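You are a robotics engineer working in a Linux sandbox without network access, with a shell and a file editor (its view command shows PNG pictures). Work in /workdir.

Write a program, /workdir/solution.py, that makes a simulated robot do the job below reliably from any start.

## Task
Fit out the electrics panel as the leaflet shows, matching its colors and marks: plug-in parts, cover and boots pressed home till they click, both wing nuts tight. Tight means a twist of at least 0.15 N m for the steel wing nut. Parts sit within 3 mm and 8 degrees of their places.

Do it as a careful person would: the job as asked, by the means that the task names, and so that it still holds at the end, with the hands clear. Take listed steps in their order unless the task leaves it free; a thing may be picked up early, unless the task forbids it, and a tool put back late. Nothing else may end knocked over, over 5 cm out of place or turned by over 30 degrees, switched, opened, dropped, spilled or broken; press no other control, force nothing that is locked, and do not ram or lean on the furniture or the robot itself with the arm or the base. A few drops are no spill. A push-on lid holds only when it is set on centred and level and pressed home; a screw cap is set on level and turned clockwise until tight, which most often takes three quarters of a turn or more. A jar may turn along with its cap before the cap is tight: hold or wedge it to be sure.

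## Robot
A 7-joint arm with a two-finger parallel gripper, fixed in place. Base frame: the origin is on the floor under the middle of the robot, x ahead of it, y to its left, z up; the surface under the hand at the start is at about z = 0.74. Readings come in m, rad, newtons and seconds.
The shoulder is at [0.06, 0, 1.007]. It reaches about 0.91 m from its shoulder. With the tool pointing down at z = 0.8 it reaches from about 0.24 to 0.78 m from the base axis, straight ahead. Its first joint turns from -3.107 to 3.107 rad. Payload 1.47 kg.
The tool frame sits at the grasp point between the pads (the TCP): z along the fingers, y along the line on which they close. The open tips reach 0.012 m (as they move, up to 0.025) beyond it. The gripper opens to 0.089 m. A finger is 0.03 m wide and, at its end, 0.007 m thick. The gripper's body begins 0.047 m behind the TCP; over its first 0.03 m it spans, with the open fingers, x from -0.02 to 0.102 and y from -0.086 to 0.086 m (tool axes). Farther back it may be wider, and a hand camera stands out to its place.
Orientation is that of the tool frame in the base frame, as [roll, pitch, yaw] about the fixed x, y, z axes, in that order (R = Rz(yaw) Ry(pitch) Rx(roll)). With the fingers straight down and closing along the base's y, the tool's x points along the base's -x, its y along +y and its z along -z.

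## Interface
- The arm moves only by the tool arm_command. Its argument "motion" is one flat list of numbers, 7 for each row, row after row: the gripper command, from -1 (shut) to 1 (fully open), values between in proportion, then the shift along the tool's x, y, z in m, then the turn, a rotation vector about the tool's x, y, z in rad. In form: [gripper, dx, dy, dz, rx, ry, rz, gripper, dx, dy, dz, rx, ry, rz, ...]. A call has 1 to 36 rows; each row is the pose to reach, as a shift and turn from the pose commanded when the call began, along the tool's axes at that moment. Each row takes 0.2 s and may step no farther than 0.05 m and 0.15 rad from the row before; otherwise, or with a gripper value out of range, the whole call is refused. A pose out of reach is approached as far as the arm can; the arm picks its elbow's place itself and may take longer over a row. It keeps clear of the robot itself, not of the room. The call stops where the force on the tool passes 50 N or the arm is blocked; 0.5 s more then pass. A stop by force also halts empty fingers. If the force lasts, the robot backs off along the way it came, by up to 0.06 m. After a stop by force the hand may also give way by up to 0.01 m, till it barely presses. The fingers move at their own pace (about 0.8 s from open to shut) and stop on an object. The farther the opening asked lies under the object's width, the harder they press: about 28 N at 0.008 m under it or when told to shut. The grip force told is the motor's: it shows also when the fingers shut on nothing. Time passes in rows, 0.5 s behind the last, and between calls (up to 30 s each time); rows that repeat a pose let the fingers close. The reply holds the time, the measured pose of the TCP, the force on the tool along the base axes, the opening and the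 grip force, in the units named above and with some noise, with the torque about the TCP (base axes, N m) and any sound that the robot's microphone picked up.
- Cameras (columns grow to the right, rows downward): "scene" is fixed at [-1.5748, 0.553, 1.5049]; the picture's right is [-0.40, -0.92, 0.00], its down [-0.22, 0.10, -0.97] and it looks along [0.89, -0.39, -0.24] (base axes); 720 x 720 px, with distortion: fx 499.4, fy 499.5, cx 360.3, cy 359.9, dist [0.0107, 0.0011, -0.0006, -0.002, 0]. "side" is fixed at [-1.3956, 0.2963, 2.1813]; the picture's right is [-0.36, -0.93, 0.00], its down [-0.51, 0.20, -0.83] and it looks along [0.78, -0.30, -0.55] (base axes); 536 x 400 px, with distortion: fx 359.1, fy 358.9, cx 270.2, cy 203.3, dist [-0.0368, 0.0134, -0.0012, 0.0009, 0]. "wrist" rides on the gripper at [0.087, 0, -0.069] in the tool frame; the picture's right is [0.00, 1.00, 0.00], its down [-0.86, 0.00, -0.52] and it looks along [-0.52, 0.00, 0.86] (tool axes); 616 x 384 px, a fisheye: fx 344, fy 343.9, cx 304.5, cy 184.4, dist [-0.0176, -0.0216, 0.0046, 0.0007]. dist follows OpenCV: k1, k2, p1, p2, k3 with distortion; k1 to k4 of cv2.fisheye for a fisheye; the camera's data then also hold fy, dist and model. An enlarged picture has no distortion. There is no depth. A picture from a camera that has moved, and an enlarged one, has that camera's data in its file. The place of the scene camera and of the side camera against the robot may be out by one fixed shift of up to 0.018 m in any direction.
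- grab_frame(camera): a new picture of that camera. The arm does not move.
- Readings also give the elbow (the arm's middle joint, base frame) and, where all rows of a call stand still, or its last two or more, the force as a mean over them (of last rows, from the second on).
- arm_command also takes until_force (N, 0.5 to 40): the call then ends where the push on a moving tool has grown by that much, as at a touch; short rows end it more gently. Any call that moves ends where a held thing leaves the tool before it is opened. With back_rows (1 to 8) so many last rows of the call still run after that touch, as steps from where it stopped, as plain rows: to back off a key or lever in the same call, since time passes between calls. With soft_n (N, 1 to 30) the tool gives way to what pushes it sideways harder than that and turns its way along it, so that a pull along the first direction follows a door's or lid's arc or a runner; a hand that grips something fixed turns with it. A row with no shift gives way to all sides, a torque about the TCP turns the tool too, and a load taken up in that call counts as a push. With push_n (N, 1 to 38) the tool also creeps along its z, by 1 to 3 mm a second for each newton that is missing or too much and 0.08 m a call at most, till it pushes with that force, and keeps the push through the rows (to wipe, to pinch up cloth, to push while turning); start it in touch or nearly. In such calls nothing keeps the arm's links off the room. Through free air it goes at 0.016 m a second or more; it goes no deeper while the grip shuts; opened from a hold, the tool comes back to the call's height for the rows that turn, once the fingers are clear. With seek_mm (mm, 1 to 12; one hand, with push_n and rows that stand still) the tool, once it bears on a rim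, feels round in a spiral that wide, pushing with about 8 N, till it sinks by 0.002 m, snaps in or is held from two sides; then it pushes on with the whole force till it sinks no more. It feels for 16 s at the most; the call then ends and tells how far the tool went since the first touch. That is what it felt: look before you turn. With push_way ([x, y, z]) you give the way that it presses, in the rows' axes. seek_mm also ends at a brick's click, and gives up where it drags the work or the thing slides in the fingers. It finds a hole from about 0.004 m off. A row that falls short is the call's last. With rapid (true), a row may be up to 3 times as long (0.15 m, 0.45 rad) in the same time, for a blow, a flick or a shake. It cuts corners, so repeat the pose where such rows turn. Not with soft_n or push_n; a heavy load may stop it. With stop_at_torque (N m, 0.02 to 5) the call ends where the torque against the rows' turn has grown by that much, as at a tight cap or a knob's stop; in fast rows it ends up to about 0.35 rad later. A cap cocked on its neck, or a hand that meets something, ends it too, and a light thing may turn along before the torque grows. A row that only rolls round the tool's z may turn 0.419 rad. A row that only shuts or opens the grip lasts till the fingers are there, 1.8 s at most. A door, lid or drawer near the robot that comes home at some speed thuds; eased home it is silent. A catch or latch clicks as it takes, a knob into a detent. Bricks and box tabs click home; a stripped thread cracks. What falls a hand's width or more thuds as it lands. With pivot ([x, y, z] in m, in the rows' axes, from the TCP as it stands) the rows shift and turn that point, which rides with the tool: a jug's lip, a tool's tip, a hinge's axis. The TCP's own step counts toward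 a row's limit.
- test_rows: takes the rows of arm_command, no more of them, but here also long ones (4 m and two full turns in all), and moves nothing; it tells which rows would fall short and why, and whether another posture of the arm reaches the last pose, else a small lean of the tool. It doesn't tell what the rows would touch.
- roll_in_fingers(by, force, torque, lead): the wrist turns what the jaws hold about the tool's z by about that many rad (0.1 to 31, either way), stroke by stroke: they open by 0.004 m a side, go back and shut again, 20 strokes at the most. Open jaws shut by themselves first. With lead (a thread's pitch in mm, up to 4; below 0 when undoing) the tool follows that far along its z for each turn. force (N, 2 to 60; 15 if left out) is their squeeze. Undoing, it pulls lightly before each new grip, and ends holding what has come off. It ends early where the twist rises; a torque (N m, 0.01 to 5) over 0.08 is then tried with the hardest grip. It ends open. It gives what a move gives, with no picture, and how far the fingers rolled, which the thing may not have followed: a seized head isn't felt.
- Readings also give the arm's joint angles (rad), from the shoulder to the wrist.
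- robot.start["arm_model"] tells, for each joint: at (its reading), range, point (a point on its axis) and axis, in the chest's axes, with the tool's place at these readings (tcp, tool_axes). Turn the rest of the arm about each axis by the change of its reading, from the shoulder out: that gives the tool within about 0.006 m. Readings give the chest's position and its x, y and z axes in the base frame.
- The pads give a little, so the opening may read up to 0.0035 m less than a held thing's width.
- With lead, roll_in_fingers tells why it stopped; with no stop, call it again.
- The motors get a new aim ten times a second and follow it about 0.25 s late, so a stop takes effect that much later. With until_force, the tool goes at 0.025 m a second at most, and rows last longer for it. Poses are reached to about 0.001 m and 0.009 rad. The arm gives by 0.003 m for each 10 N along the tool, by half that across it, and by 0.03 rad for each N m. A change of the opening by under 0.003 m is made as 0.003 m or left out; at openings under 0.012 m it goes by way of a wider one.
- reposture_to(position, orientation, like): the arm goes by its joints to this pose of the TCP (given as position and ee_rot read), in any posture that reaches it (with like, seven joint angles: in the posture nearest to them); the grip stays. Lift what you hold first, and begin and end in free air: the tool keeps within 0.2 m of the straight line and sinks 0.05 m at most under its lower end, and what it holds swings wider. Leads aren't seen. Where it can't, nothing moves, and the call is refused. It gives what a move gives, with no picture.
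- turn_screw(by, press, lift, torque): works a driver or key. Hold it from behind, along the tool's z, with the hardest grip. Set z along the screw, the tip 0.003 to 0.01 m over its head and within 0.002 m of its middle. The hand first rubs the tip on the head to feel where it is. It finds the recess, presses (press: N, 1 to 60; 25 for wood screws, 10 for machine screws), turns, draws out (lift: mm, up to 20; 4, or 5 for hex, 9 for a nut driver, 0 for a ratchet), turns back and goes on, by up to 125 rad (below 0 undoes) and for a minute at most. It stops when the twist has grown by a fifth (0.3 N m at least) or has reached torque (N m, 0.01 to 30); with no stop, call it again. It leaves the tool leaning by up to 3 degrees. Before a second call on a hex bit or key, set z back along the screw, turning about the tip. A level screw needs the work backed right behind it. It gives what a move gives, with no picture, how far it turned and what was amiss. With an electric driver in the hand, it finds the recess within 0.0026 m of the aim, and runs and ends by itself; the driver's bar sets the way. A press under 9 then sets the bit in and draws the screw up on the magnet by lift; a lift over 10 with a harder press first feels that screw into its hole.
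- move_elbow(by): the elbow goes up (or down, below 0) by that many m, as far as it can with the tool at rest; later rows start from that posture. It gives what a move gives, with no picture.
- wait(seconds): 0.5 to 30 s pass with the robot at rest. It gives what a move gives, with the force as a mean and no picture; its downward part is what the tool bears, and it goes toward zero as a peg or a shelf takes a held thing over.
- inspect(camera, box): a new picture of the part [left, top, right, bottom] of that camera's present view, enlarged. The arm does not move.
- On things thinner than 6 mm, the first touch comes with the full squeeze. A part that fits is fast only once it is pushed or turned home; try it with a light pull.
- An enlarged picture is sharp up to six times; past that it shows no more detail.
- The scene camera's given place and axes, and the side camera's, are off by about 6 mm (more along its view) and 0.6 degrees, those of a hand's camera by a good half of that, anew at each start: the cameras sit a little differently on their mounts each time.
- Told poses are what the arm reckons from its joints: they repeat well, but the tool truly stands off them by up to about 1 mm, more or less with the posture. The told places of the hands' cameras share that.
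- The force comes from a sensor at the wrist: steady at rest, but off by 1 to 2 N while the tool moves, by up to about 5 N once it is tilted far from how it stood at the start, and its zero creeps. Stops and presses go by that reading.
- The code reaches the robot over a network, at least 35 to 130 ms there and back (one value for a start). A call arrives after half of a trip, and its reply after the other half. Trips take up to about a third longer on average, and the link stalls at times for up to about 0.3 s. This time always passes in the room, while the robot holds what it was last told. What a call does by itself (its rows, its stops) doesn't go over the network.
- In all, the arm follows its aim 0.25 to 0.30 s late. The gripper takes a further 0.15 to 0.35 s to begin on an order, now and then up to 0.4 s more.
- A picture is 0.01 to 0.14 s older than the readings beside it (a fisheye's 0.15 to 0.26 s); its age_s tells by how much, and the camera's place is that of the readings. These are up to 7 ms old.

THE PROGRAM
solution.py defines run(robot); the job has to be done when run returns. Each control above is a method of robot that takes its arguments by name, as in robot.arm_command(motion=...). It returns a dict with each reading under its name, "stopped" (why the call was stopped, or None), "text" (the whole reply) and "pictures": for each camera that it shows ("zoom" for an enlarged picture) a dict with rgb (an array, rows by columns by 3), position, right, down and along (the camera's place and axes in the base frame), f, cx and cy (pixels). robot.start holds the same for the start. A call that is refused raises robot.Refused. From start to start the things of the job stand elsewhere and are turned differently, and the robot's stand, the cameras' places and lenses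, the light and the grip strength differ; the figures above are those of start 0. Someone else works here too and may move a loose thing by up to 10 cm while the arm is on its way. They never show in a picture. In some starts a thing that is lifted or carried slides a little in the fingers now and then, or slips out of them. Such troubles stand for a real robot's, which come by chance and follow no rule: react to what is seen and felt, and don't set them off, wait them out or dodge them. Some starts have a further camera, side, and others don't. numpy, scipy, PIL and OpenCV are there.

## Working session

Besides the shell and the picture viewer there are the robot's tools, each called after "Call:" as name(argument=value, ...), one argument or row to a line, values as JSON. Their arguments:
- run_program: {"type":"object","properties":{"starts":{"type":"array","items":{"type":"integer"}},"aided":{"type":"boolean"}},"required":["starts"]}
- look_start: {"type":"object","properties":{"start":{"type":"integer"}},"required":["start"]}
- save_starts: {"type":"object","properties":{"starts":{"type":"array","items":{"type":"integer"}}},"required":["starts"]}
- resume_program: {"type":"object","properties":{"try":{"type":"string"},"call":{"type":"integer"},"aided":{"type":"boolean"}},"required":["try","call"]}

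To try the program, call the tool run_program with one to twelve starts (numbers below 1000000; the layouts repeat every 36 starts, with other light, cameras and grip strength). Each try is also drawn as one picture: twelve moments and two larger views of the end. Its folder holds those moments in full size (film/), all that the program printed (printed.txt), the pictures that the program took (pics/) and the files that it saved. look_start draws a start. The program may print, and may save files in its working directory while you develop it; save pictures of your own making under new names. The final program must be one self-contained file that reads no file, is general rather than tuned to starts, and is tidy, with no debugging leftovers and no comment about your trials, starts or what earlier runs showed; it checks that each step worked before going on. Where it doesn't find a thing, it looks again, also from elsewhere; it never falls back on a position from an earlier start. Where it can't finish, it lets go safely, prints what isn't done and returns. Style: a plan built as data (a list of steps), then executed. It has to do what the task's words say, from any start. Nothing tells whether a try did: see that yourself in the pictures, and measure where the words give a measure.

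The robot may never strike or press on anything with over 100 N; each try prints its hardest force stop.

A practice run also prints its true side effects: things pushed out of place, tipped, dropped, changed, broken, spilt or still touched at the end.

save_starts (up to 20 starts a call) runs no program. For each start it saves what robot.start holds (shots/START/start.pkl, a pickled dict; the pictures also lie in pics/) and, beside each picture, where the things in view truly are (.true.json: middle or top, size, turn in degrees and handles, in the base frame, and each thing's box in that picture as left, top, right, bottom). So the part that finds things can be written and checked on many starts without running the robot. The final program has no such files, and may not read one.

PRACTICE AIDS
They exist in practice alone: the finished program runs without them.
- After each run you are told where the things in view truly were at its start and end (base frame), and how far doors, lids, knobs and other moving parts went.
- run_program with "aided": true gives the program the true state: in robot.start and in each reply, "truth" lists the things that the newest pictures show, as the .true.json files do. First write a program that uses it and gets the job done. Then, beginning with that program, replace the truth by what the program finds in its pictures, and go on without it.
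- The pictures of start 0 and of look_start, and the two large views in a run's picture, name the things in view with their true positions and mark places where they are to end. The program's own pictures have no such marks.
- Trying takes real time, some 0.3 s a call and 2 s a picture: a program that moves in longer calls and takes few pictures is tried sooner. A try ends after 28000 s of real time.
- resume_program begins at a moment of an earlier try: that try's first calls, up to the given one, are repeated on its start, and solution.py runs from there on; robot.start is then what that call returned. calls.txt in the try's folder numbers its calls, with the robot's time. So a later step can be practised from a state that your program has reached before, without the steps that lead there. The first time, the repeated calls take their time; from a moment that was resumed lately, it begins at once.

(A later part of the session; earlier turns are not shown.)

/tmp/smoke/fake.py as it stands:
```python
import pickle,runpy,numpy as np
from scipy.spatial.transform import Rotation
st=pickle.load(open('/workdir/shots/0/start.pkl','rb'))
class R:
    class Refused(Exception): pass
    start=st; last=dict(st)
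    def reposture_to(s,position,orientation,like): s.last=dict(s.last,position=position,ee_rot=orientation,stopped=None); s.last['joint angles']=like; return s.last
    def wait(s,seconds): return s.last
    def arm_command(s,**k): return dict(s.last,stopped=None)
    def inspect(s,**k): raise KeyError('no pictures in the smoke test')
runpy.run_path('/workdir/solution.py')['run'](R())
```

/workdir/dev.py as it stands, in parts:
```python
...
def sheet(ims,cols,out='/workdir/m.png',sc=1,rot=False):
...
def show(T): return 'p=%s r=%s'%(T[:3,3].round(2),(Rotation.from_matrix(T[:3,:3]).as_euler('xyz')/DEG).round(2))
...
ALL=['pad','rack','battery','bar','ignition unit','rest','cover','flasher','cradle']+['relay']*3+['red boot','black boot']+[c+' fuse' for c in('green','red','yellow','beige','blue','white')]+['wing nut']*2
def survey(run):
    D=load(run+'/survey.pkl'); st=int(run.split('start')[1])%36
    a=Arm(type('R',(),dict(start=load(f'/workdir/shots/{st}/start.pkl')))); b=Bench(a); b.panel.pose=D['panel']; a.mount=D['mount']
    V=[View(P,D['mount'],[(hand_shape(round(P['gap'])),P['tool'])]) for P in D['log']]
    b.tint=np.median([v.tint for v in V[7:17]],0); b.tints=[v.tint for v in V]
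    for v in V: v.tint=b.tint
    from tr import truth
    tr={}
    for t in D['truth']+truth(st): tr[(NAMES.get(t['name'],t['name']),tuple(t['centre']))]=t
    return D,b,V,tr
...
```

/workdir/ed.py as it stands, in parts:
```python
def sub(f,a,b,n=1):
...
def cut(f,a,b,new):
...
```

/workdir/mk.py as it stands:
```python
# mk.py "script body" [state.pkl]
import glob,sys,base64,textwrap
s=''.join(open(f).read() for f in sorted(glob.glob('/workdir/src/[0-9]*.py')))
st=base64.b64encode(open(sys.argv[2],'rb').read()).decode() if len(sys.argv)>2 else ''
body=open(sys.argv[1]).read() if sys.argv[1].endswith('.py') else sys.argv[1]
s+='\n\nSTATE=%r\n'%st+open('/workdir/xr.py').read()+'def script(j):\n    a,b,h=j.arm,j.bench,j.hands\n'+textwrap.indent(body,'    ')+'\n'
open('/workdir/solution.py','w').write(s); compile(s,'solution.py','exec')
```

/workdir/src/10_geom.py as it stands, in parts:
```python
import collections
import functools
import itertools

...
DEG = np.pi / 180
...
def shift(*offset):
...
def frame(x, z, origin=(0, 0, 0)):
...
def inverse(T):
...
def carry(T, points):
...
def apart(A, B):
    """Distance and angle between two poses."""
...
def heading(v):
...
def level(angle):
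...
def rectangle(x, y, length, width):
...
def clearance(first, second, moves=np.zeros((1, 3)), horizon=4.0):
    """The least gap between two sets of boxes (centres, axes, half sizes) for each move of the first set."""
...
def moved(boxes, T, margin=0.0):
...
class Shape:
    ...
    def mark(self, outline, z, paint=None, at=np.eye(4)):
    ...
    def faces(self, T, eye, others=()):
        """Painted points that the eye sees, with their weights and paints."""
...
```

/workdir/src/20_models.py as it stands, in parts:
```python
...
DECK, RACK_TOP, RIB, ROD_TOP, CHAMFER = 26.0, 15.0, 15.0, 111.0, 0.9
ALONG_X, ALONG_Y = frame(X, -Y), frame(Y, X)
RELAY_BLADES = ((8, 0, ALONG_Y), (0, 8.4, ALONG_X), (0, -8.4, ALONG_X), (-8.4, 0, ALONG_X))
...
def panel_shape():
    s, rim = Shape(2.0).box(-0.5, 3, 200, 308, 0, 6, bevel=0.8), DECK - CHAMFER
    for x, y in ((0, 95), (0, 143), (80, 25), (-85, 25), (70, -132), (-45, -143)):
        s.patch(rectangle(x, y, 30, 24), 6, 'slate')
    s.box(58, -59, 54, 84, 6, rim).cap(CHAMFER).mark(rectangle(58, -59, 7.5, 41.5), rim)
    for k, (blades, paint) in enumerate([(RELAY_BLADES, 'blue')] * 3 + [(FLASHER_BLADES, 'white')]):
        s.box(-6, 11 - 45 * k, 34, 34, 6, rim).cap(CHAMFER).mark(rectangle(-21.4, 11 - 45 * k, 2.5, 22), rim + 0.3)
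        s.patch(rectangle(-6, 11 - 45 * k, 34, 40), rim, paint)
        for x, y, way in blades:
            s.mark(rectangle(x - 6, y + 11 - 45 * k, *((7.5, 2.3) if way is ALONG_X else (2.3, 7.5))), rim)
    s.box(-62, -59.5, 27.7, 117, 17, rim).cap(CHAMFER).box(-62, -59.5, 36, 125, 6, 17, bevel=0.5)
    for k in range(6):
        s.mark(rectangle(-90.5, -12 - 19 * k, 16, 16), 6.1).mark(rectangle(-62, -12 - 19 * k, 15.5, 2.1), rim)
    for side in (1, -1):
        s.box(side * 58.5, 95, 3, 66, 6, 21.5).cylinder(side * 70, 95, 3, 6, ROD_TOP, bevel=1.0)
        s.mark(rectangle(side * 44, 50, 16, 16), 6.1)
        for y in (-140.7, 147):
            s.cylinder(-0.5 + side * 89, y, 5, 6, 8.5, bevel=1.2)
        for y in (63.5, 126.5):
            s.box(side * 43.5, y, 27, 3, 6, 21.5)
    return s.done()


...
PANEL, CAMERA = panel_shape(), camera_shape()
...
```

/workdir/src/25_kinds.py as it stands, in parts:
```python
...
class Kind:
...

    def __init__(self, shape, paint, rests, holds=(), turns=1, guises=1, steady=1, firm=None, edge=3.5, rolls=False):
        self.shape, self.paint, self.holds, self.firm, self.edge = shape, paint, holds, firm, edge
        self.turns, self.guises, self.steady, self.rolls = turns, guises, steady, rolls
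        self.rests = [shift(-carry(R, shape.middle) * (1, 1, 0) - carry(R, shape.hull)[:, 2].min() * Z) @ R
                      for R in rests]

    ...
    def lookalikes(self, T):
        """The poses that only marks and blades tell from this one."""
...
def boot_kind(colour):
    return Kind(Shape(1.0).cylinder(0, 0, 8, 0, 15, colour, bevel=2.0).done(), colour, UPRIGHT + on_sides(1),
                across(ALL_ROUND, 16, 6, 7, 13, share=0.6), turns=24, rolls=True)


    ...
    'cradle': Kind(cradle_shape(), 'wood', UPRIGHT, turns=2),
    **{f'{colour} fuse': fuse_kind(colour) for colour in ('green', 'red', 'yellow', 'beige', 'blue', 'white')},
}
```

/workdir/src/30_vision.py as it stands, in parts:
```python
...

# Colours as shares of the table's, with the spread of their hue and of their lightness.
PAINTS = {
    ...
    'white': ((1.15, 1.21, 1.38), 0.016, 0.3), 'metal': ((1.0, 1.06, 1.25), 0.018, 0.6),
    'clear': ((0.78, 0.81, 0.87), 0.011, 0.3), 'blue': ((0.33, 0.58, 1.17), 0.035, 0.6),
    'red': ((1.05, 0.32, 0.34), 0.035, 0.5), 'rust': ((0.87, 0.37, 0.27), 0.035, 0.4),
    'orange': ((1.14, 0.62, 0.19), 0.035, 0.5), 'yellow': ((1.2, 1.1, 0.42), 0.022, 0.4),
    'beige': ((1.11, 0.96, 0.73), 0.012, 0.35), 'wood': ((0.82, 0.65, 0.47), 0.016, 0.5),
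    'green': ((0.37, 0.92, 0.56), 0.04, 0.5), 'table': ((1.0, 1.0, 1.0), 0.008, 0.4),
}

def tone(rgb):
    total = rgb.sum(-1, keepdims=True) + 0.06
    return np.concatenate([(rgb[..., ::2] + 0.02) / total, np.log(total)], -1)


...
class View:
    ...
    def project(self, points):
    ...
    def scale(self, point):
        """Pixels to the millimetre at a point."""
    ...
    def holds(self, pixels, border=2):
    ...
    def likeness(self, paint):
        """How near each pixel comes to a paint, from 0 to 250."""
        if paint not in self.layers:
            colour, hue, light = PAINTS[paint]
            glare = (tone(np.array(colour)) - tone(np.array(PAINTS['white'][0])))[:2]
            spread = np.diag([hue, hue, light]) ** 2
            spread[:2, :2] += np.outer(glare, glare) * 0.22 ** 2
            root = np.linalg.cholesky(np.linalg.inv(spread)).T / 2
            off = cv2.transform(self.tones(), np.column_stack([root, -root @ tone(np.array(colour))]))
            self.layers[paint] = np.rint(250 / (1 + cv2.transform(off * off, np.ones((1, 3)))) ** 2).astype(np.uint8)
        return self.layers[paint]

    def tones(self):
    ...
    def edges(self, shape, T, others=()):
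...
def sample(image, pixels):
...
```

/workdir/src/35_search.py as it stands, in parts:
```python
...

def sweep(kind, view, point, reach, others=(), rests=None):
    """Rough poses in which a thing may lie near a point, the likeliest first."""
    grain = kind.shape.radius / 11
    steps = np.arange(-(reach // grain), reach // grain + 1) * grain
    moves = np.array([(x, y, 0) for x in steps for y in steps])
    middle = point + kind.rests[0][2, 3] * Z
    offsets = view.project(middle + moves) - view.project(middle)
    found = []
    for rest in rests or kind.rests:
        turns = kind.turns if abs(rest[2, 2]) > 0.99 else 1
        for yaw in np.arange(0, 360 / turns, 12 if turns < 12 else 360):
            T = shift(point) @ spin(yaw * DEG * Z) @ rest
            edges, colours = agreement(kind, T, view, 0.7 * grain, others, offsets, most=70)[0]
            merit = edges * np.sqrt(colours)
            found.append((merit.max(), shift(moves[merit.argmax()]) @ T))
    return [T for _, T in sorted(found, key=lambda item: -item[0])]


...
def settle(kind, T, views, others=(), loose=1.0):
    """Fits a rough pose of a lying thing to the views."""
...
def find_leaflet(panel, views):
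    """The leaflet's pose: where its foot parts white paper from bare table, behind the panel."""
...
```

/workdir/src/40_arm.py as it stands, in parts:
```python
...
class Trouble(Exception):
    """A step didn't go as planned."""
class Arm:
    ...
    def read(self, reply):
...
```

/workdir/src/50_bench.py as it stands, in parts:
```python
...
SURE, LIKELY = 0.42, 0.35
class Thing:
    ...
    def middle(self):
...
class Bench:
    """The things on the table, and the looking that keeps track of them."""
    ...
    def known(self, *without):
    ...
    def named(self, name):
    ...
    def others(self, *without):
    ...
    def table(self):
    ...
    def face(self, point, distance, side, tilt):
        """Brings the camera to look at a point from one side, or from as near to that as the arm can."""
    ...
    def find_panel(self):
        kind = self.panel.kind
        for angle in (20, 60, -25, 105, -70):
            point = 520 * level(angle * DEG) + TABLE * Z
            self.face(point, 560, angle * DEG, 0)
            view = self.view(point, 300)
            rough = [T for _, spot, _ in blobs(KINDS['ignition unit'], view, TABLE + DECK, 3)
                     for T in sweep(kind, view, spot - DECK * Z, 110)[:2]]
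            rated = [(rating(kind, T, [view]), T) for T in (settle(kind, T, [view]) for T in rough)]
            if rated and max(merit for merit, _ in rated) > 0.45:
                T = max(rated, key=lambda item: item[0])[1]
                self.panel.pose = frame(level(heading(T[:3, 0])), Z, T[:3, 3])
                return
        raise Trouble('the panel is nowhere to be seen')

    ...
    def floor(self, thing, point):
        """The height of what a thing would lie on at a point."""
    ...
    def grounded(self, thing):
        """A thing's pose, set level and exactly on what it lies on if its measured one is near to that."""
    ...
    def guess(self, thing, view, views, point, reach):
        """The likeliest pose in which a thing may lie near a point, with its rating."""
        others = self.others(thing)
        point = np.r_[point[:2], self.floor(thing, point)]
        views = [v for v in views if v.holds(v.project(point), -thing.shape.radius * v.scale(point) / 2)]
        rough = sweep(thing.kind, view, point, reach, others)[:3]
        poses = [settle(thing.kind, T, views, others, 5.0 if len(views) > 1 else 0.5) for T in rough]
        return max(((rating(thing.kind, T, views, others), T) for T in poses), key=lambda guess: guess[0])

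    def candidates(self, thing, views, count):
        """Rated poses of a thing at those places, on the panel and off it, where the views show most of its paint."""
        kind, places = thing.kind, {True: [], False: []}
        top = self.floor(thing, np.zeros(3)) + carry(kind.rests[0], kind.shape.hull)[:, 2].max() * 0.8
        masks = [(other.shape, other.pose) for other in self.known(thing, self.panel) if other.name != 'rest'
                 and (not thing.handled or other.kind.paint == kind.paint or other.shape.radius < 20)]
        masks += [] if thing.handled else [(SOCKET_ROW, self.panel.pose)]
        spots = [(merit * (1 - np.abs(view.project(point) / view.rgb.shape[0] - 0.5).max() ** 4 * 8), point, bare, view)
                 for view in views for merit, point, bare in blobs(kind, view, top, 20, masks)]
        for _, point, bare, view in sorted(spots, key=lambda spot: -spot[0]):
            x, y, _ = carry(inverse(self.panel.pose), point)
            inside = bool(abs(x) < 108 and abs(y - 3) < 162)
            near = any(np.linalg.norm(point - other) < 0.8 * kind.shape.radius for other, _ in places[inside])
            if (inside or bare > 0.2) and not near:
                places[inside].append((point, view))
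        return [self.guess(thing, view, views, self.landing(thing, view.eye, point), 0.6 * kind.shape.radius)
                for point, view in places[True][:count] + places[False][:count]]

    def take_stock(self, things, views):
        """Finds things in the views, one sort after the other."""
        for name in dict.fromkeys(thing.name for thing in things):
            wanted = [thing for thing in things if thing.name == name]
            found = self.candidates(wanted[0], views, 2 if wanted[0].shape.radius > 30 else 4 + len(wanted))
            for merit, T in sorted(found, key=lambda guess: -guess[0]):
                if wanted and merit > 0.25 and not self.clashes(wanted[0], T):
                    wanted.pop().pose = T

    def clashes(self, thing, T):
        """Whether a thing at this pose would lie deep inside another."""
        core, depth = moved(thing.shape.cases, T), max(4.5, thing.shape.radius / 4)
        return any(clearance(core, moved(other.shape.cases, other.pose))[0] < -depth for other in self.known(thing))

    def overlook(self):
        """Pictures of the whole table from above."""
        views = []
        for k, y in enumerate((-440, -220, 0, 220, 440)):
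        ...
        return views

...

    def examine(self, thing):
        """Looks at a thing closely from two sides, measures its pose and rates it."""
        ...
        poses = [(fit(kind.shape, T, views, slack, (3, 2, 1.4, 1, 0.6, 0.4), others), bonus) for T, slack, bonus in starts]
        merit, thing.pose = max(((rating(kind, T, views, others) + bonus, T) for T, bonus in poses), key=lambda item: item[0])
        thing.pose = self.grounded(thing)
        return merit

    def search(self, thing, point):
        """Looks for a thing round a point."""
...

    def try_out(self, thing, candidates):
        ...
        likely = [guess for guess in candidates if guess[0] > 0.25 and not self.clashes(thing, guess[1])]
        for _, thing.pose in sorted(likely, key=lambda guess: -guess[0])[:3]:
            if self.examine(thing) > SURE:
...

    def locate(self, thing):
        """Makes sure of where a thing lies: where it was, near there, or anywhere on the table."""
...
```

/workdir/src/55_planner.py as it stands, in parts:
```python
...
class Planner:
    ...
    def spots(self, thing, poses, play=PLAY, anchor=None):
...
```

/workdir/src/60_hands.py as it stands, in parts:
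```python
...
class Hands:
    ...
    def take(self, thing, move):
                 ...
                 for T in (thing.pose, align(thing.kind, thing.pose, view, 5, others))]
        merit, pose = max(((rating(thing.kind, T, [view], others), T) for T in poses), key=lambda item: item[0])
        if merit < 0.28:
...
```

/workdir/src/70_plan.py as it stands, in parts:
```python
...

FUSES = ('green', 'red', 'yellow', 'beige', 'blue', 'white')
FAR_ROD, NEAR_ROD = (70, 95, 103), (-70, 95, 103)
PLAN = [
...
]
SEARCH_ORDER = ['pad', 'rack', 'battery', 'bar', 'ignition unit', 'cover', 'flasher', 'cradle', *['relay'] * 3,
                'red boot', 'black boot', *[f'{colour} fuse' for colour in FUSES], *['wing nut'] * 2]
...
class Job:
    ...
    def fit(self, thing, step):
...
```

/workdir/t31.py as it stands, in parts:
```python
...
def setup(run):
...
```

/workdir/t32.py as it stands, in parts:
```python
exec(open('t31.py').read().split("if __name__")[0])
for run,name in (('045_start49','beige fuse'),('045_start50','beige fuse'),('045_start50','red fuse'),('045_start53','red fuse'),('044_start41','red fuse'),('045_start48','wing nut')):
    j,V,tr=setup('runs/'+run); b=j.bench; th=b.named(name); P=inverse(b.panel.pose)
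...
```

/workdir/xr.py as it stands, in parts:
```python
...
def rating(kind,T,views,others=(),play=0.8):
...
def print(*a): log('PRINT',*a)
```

```bash
cd /workdir; cp -r src src_bak6; cat ed.py; cat > e.py <<'E'
exec(open('/workdir/ed.py').read())
sub('30',"'blue': ((0.33, 0.58, 1.17), 0.035, 0.6)","'blue': ((0.40, 0.66, 1.26), 0.035, 0.6)")
sub('30',"'red': ((1.05, 0.32, 0.34), 0.035, 0.5)","'red': ((1.12, 0.46, 0.51), 0.03, 0.5)")
sub('30',"'yellow': ((1.2, 1.1, 0.42), 0.022, 0.4)","'yellow': ((1.25, 1.17, 0.52), 0.02, 0.4)")
sub('30',"'beige': ((1.11, 0.96, 0.73), 0.012, 0.35)","'beige': ((1.14, 1.0, 0.8), 0.011, 0.35)")
sub('30',"'green': ((0.37, 0.92, 0.56), 0.04, 0.5)","'green': ((0.44, 0.99, 0.66), 0.035, 0.5)")
sub('30',"np.outer(glare, glare) * 0.22 ** 2","np.outer(glare, glare) * 0.28 ** 2")
cut('35','def sweep(','    grain = kind.shape.radius / 11\n    steps','''def sweep(kind, view, point, reach, others=()):
    """The likeliest rough poses of a thing near a point: a few as it mostly lies, and one for each other way up."""
''')
sub('35',"""    found = []
    for rest in rests or kind.rests:""","""    found = collections.defaultdict(list)
    for rest in kind.rests:""")
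sub('35',"""            found.append((merit.max(), shift(moves[merit.argmax()]) @ T))
    return [T for _, T in sorted(found, key=lambda item: -item[0])]""","""            found[round(rest[2, 2])].append((merit.max(), shift(moves[merit.argmax()]) @ T))
    return [T for k, poses in enumerate(found.values()) for _, T in ranked(poses)[:1 if k else 3]]""")
sub('35','def sweep(','''def ranked(rated):
    return sorted(rated, key=lambda item: -item[0])


def sweep(''')
cut('50','        others = self.others(thing)\n        point = np.r_','    def candidates','''        others = self.others(thing)
        floors = {round(self.floor(thing, point + 6 * level(k * np.pi / 2)), 1) for k in range(4)}
        views = [v for v in views if v.holds(v.project(point), -thing.shape.radius * v.scale(point) / 2)]
        rough = [T for floor in floors for T in sweep(thing.kind, view, np.r_[point[:2], floor], reach, others)]
        poses = [settle(thing.kind, T, views, others, 5.0 if len(views) > 1 else 0.5) for T in rough]
        return ranked((rating(thing.kind, T, views, others), T) for T in poses)[0]

''')
sub('50',"""self.known(thing, self.panel) if other.name != 'rest'
                 and (not thing.handled or other.kind.paint == kind.paint or other.shape.radius < 20)]""","""self.known(thing, self.panel)
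                 if not thing.handled or other.kind.paint == kind.paint or other.shape.radius < 20]""")
sub('50',"in sorted(spots, key=lambda spot: -spot[0]):","in ranked(spots):")
sub('50',"0.6 * kind.shape.radius)\n                for point","0.75 * kind.shape.radius)\n                for point")
cut('50','    def take_stock','    def clashes','''    def take_stock(self, things, views):
        """Finds things in the views, giving each place to the sort that fits it best; tells which are in doubt."""
        sorts, sure = {thing.name: thing for thing in things}.values(), []
        found = [(merit, T, sort.name) for sort in sorts
                 for merit, T in self.candidates(sort, views, 2 if sort.shape.radius > 30 else 8)]
        for merit, T, name in ranked(found):
            thing = next((thing for thing in things if thing.name == name and thing.pose is None), None)
            if thing and merit > 0.2 and not self.clashes(thing, T):
                thing.pose = T
                sure += [thing] * int(merit > SURE)
        return [thing for thing in things if thing not in sure]

''')
cut('50','    def survey','    def examine','''    def survey(self, groups):
        """Finds all things, one group after the other, and looks closely at those in doubt."""
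        views, doubtful = self.overlook(), []
        self.tint = np.median([view.tint for view in views], axis=0)
        for view in views:
            view.tint = self.tint
        self.things = [self.panel, Thing('leaflet', find_leaflet(self.panel.pose, views)), Thing('rest')]
        for names in groups:
            self.things += [Thing(name) for name in names]
            doubtful += self.take_stock(self.things[-len(names):], views)
            if 'bar' in names:
                self.infer_rest()
        for thing in doubtful:
            with contextlib.suppress(Trouble):
                self.locate(thing)

    def infer_rest(self):
        """The wooden rest is mostly hidden, but the pad and the bar on it tell where it is."""
        pad, bar = self.named('pad').pose, self.named('bar').pose
        if pad is None or bar is None:
            raise Trouble('the pad and the bar are not to be seen')
        side = np.sign(pad[:3, 1] @ (pad - bar)[:3, 3])
        self.named('rest').pose = frame(level(heading(side * pad[:3, 1])), Z, np.r_[pad[:2, 3], self.table()])

''')
sub('10',"import collections\n","import collections\nimport contextlib\n")
cut('70','SEARCH_ORDER','TRIES,','''SEARCH_ORDER = [['pad', 'rack', 'battery'], ['bar', 'ignition unit'], ['cover', 'flasher'], ['cradle', *['relay'] * 3],
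                ['red boot', 'black boot', *[f'{colour} fuse' for colour in FUSES]], ['wing nut'] * 2]
''')
sub('50',"""            rated = [(rating(kind, T, [view]), T) for T in (settle(kind, T, [view]) for T in rough)]
            if rated and max(merit for merit, _ in rated) > 0.45:
                T = max(rated, key=lambda item: item[0])[1]
""","""            rated = ranked((rating(kind, T, [view]), T) for T in (settle(kind, T, [view]) for T in rough))
            if rated and rated[0][0] > 0.45:
                T = rated[0][1]
""")
sub('50',"""        merit, thing.pose = max(((rating(kind, T, views, others) + bonus, T) for T, bonus in poses), key=lambda item: item[0])
""","""        merit, thing.pose = ranked((rating(kind, T, views, others) + bonus, T) for T, bonus in poses)[0]
""")
sub('50',"for _, thing.pose in sorted(likely, key=lambda guess: -guess[0])[:3]:","for _, thing.pose in ranked(likely)[:3]:")
sub('60',"max(((rating(thing.kind, T, [view], others), T) for T in poses), key=lambda item: item[0])","ranked((rating(thing.kind, T, [view], others), T) for T in poses)[0]")
E
python3 e.py; cat > t33.py <<'E'
exec(open('t31.py').read().split("if __name__")[0])
_ts=Bench.take_stock
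for run in sorted(r for p in sys.argv[1:] for r in glob.glob('runs/'+p)):
    j,V,tr=setup(run); b=j.bench; P=inverse(b.panel.pose); t0=time.process_time(); old={t.name:t.pose for t in b.things}
    b.things=[b.panel]; b.overlook=lambda:V; D=[]; b.locate=lambda t:D.append(t); b.survey(SEARCH_ORDER); out=[]; low=[]
    for t in b.things[3:]:
        if t.pose is None: out.append('MISSING '+t.name); continue
        c=[(c,x) for n,c,x in tr if n==t.name]; m=rating(t.kind,t.pose,V,b.others(t))
        if t in D: low.append('%s %.2f'%(t.name,m))
        if not c or len(c)<sum(u.name==t.name for u in b.things):
            if not c and apart(old[t.name],t.pose)[0]>8: out.append('moved? %s %.0f %.2f'%(t.name,apart(old[t.name],t.pose)[0],m))
            continue
        c,x=min(c,key=lambda c:np.linalg.norm(c[0]-t.middle())); e=c-t.middle(); tilt=np.arccos(t.pose[2,2])/DEG
        if np.linalg.norm(e)>7 or abs(tilt-x['tilt'])>20: out.append('%s%s t%.0f/%s %.2f'%(t.name,e.round(),tilt,x['tilt'],m))
    print(run[-7:],'cpu%.0f'%(time.process_time()-t0),out,'doubt',low,flush=True)
E
(python3 t33.py '044_*' > /tmp/a.txt 2>&1 & python3 t33.py '045_*' > /tmp/b.txt 2>&1; wait); cat /tmp/a.txt /tmp/b.txt
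```

```text
def sub(f,a,b,n=1):
    f=glob.glob('/workdir/src/%s*.py'%f)[0] if f.isdigit() else f
    s=open(f).read(); assert a in s,(f,a); open(f,'w').write(s.replace(a,b) if n==0 else s.replace(a,b,n))
def cut(f,a,b,new):
    f=glob.glob('/workdir/src/%s*.py'%f)[0] if f.isdigit() else f
    s=open(f).read(); i=s.index(a); k=s.index(b,i) if b else len(s); open(f,'w').write(s[:i]+new+s[k:])
import glob
start36 cpu46 ['red fuse[  63. -518.   -8.] t175/90 0.73'] doubt []
start37 cpu45 ['red boot[ 17. 224.  -6.] t0/0 0.45'] doubt ['ignition unit 0.41']
start38 cpu49 [] doubt ['red boot 0.42']
start39 cpu48 ['red boot[-167.   86.   -8.] t1/0 0.45'] doubt []
start40 cpu49 ['red boot[-206.  161.   -8.] t90/0 0.49'] doubt []
start41 cpu50 ['red fuse[ 4. -4.  6.] t91/180 0.25'] doubt ['red boot 0.41', 'red fuse 0.25']
start42 cpu46 ['red boot[ 37. 257.  -7.] t0/0 0.41'] doubt ['red boot 0.41']
start43 cpu51 [] doubt []
start44 cpu52 ['red boot[-184.  180.   -7.] t1/0 0.44'] doubt []
start45 cpu50 [] doubt []
start46 cpu50 [] doubt []
start47 cpu47 [] doubt []
start48 cpu47 ['red boot[-147.  180.   -7.] t1/0 0.48'] doubt []
start49 cpu47 ['moved? flasher 18 0.48'] doubt []
start50 cpu51 ['bar[ 5.  6. -1.] t0/0 0.83', 'red boot[ 86. 250.  -7.] t0/0 0.49'] doubt []
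start51 cpu47 [] doubt []
start52 cpu55 ['red boot[-158.  164.   -7.] t1/0 0.43'] doubt []
start53 cpu51 ['red boot[-82.  17.  -7.] t89/0 0.49'] doubt []
```

```bash
cd /workdir; cat > t34.py <<'E'
exec(open('t31.py').read().split("if __name__")[0])
def crops(V,th,T,n=2,w=45):
    c=carry(T,th.shape.middle); out=[]
    for v in sorted(V,key=lambda v:np.abs(v.project(c)-308).max())[:n]:
        x,y=v.project(c).astype(int)
        if not v.holds(v.project(c),5): out.append(np.zeros((5,5,3),np.uint8)); continue
        im=cv2.resize(np.pad(v.rgb,((w,w),(w,w),(0,0)))[y:y+2*w,x:x+2*w,::-1],None,fx=3,fy=3,interpolation=cv2.INTER_CUBIC)
        for q in v.edges(th.shape,T)[1]: cv2.circle(im,tuple(np.round(((q-(x-w,y-w))*3+1)*8).astype(int)),8,(0,255,0),-1,cv2.LINE_AA,3)
        out.append(im)
    return out
ims=[]
for run,name in (('044_start36','red fuse'),('044_start41','red fuse'),('044_start37','red boot'),('045_start53','red boot')):
    j,V,tr=setup('runs/'+run); b=j.bench; th=b.named(name); P=inverse(b.panel.pose)
    for t in b.things:
        if t.name==name or 'boot' in t.name: t.pose=None
    c=[c for n,c,t in tr if n==name][0]
    v=min(V,key=lambda v:np.abs(v.project(c)-308).max()); m,T=b.guess(th,v,V,c,6); print(run,name,'true %.2f'%m,show(P@T)); ims+=crops(V,th,T)
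    for m,T in ranked(b.candidates(th,V,8)):
        if np.linalg.norm(T[:3,3]-c)>15: print('  false %.2f'%m,show(P@T)); ims+=crops(V,th,T); break
sheet(ims,4)
E
python3 t34.py
```

```text
044_start36 red fuse true 0.60 p=[-207.66  -62.01    2.29] r=[  92.24    0.02 -104.93]
  false 0.74 p=[112.19 349.69  13.96] r=[-175.36   -0.13   11.54]
044_start41 red fuse true 0.25 p=[  56.73 -154.06    1.36] r=[90.11  0.46 -1.17]
  false 0.26 p=[137.94 242.95   8.79] r=[ 94.33 -88.87 160.66]
044_start37 red boot true 0.39 p=[-73.03 195.82   0.88] r=[ 0.23 -0.1  -8.38]
  false 0.45 p=[-89.56 -28.44   6.82] r=[0.21 0.13 0.94]
045_start53 red boot true 0.40 p=[-136.34   39.49   -1.77] r=[ -0.73  -0.24 -44.45]
  false 0.49 p=[-96.38 -31.15  13.48] r=[89.2   0.17 91.8 ]
```

View /workdir/m.png

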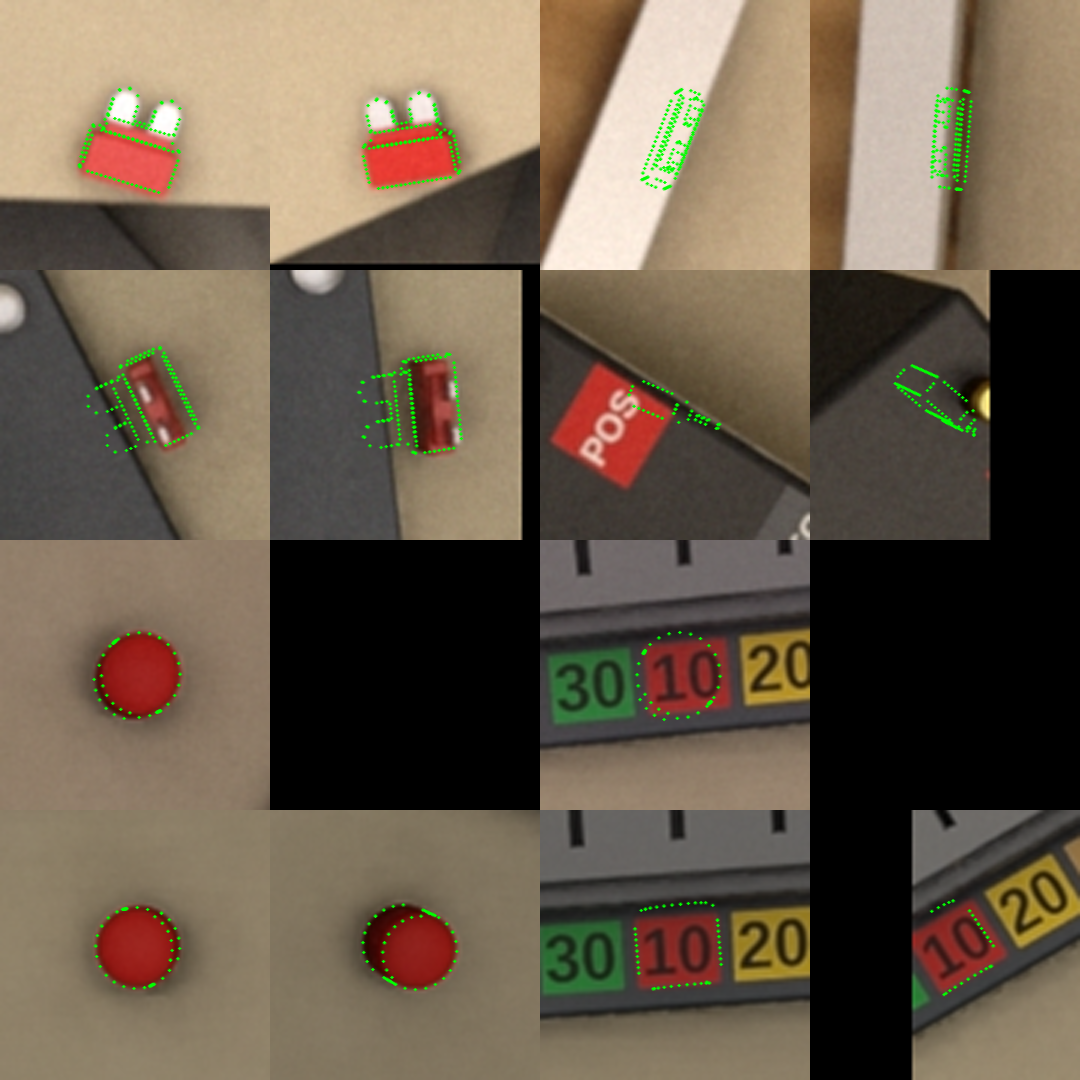

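```bash
cd /workdir; cat > e.py <<'E'
exec(open('/workdir/ed.py').read())
cut('30','# Colours as shares','\n\ndef tone','''# Colours as shares of the table's, with the spread of their hue and of their lightness, and how far glare bleaches them.
PAINTS = {
    'slate': ((0.42, 0.48, 0.62), 0.035, 0.4, 0), 'black': ((0.28, 0.29, 0.34), 0.035, 0.5, 0),
    'white': ((1.15, 1.21, 1.38), 0.016, 0.3, 0), 'metal': ((1.0, 1.06, 1.25), 0.018, 0.6, 0),
    'clear': ((0.78, 0.81, 0.87), 0.011, 0.3, 0), 'blue': ((0.33, 0.58, 1.17), 0.035, 0.6, 0.2),
    'red': ((1.05, 0.32, 0.34), 0.03, 0.6, 0.45), 'rust': ((0.87, 0.37, 0.27), 0.035, 0.4, 0),
    'orange': ((1.14, 0.62, 0.19), 0.035, 0.5, 0.15), 'yellow': ((1.2, 1.1, 0.42), 0.022, 0.4, 0.2),
    'beige': ((1.11, 0.96, 0.73), 0.012, 0.35, 0.2), 'wood': ((0.82, 0.65, 0.47), 0.016, 0.5, 0),
    'green': ((0.37, 0.92, 0.56), 0.04, 0.5, 0.25), 'table': ((1.0, 1.0, 1.0), 0.008, 0.4, 0),
}
''')
cut('30','            colour, hue, light = PAINTS[paint]','            self.layers[paint] = np.rint','''            colour, hue, light, gloss = PAINTS[paint]
            pure = tone(np.array(colour))
            glare = (tone(np.array(PAINTS['white'][0])) - pure) * (1, 1, 0)
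            root = np.linalg.cholesky(np.linalg.inv(np.diag([hue, hue, light]) ** 2 + np.outer(glare, glare) * 0.2 ** 2)).T / 2
            off, glare = cv2.transform(self.tones(), np.column_stack([root, -root @ pure])), np.float32(root @ glare)
            if gloss:
                off -= np.clip(off @ glare / (glare @ glare), 0, gloss)[..., None] * glare
''')
sub('20',"""    for k in range(6):
        s.mark(rectangle(-90.5, -12 - 19 * k, 16, 16), 6.1).mark(""","""    for k, colour in enumerate(FUSES):
        s.mark(rectangle(-90.5, -12 - 19 * k, 16, 16), 6.1, colour).mark(""")
sub('20',"s.mark(rectangle(side * 44, 50, 16, 16), 6.1)","s.mark(rectangle(side * 44, 50, 16, 16), 6.1, 'red' if side > 0 else 'black')")
sub('20',"ALONG_X, ALONG_Y =","FUSES = ('green', 'red', 'yellow', 'beige', 'blue', 'white')\nALONG_X, ALONG_Y =")
sub('70',"FUSES = ('green', 'red', 'yellow', 'beige', 'blue', 'white')\n","")
sub('25',"in ('green', 'red', 'yellow', 'beige', 'blue', 'white')},","in FUSES},")
cut('50','    def clashes','    def overlook','''    def clashes(self, thing, T):
        """Whether a thing at this pose would lie deep inside another, or is just a mark of its colour on the panel."""
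        core, depth = moved(thing.shape.cases, T), max(4.5, thing.shape.radius / 4)
        marks = carry(self.panel.pose, PANEL.spots[0][PANEL.spots[3] == thing.kind.paint])
        return (np.linalg.norm((marks - carry(T, thing.shape.middle))[:, :2], axis=1) < 5).any() \\
            or any(clearance(core, moved(other.shape.cases, other.pose))[0] < -depth for other in self.known(thing))

''')
sub('50',"""        return ranked((rating(thing.kind, T, views, others), T) for T in poses)[0]
""","""        return ranked((rating(thing.kind, T, views, others) * exposure(thing.shape, T, views, others), T) for T in poses)[0]
""")
sub('35','def ranked(','''def exposure(shape, T, views, others):
    """Falls from 1 toward 0 where other things would hide most of a thing from all views."""
    shares = [shape.faces(T, view.eye, others)[1].sum() / shape.faces(T, view.eye)[1].sum() for view in views]
    return min(1.0, 1.6 * max(shares))


def ranked(''')
E
python3 e.py; cat > t35.py <<'E'
exec(open('t31.py').read().split("if __name__")[0])
ims=[]
for run in sorted(glob.glob('runs/04[45]_*')):
    j,V,tr=setup(run); P=j.bench.panel.pose
    v=min(V,key=lambda v:np.abs(v.project(carry(P,(-40,-40,6)))-308).max())
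    g=np.stack(np.meshgrid(np.arange(70,-150,-1.),np.arange(60,-104,-1.)),-1)[...,::-1]
    ims.append(sample(v.rgb,v.project(carry(P,np.dstack([g,np.full(g.shape[:2],12)]))))[...,::-1])
sheet(ims,5)
E
python3 t35.py; (python3 t33.py '044_*' > /tmp/a.txt 2>&1 & python3 t33.py '045_*' > /tmp/b.txt 2>&1; wait); cat /tmp/a.txt /tmp/b.txt
```

```text
start36 cpu49 [] doubt []
start37 cpu49 ['white fuse[  65. -411.    1.] t95/90 0.30', 'wing nut[-76. 142.  -6.] t89/90 0.29'] doubt ['white fuse 0.30', 'wing nut 0.29']
start38 cpu50 [] doubt []
start39 cpu49 [] doubt []
start40 cpu49 [] doubt []
start41 cpu54 ['red fuse[ 3. -4.  7.] t90/180 0.33'] doubt ['red fuse 0.33']
start42 cpu47 [] doubt []
start43 cpu52 [] doubt []
start44 cpu51 [] doubt []
start45 cpu51 [] doubt []
start46 cpu51 [] doubt []
start47 cpu51 [] doubt []
start48 cpu48 [] doubt []
start49 cpu49 ['moved? flasher 18 0.49'] doubt []
start50 cpu51 ['bar[ 5.  6. -1.] t0/0 0.83'] doubt []
start51 cpu47 [] doubt []
start52 cpu56 [] doubt []
start53 cpu54 [] doubt []
```

View /workdir/m.png

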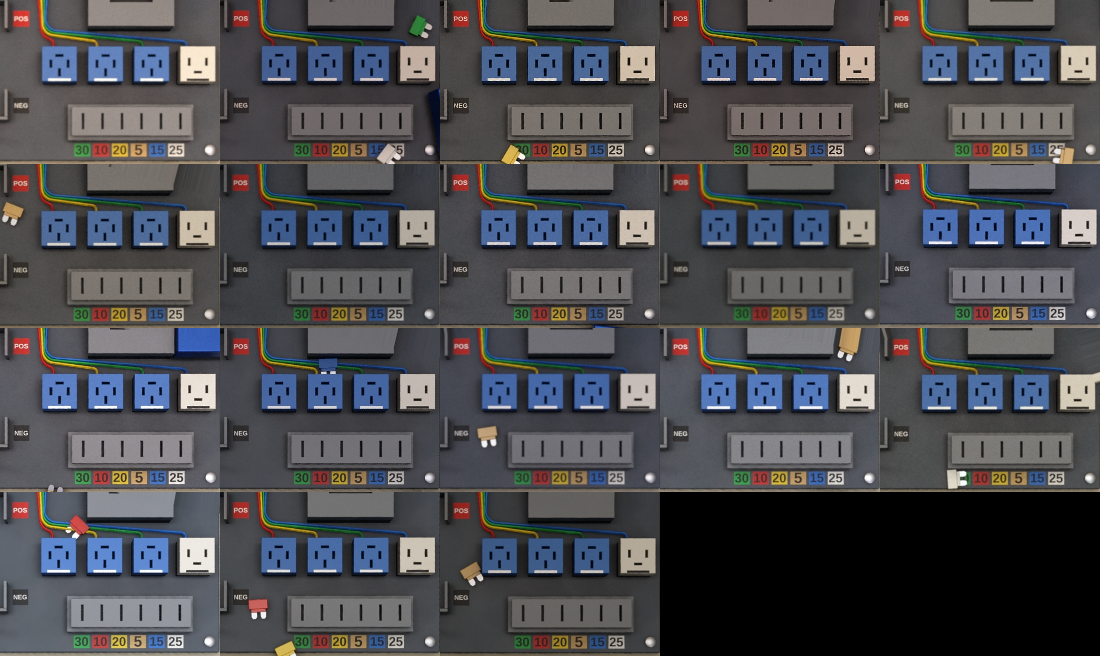

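```bash
cd /workdir; cat > e.py <<'E'
exec(open('/workdir/ed.py').read())
cut('50','    def clashes','    def overlook','''    def clashes(self, thing, T):
        """Whether a thing at this pose would lie deep inside another; a plain one is also easily taken for a printed mark."""
        core, depth = moved(thing.shape.cases, T), max(4.5, thing.shape.radius / 4)
        for other in self.known(thing):
            marks = carry(other.pose, other.shape.spots[0][other.shape.spots[3] == thing.kind.paint]) if other.fixed else []
            if thing.kind.plain and any(np.hypot(*(mark - carry(T, thing.shape.middle))[:2]) < 5 for mark in marks
                                        if other.kind.paint != thing.kind.paint):
                return True
            if clearance(core, moved(other.shape.cases, other.pose))[0] < -depth:
                return True
        return False

''')
sub('25',"firm=None, edge=3.5, rolls=False):","firm=None, edge=3.5, rolls=False,\n                 plain=False):")
sub('25',"self.turns, self.guises, self.steady, self.rolls = turns, guises, steady, rolls","self.turns, self.guises, self.steady, self.rolls, self.plain = turns, guises, steady, rolls, plain")
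sub('25',"turns=24, rolls=True)","turns=24, rolls=True, plain=True)")
cut('50','    def examine','    def search','''    def refine(self, thing, T, views):
        """The rating and pose of the best fit near a pose, among those that look alike."""
        kind, others = thing.kind, self.others(thing)
        pose = fit(kind.shape, T, views, (6, 6, 6, 10, 10, 10), (6, 4, 3, 2, 1), others)
        starts = [(T, (3, 3, 3, 8, 8, 8), 0.0) for T in kind.lookalikes(pose)]
        if len(kind.rests) == 1:
            flat = frame(level(heading(pose[:3, 0])), Z, pose[:3, 3])
            starts += [(T, (3, 3, 3, 0.1, 0.1, 8), 0.05) for T in kind.lookalikes(flat)]
        poses = [(fit(kind.shape, T, views, slack, (3, 2, 1.4, 1, 0.6, 0.4), others), bonus) for T, slack, bonus in starts]
        return ranked((rating(kind, T, views, others) + bonus, T) for T, bonus in poses)[0]

    def examine(self, thing):
        """Looks at a thing closely from two sides, measures its pose and rates it."""
        middle, radius = thing.middle(), thing.shape.radius
        lying = abs(thing.pose[2, 2]) < 0.7
        side, views = heading(thing.pose[:3, 2] if lying else middle), []
        turn = 100 * DEG * np.sign(np.sin(heading(middle) - side) + 1e-9)
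        for towards in (side, side + turn):
            self.face(middle, 190 + 1.5 * radius, towards, 32 * DEG)
            views.append(self.view(middle, radius + 10))
        merit, thing.pose = self.refine(thing, thing.pose, views)
        if merit < 0.6:
            other = self.refine(thing, self.guess(thing, views[0], views, middle, 0.7 * radius)[1], views)
            merit, thing.pose = other if other[0] > merit + 0.06 else (merit, thing.pose)
        thing.pose = self.grounded(thing)
        return merit

''')
sub('35',"return min(1.0, 1.6 * max(shares))","return min(1.0, 1.6 * max(shares, default=0.0))")
E
python3 e.py
python3 mk.py "prep(j)"; cd /tmp/smoke; rm -f log.txt; timeout 300 python3 fake.py; tail -5 log.txt; cd /workdir; python3 t33.py 044_start37
```

```text
    def inspect(s,**k): raise KeyError('no pictures in the smoke test')
                        ^^^^^^^^^^^^^^^^^^^^^^^^^^^^^^^^^^^^^^^^^^^^^^^
KeyError: 'no pictures in the smoke test'

=== snapshot 2 end t 0 real 0 cpu 1 MB 96
start37 cpu56 [] doubt []
```

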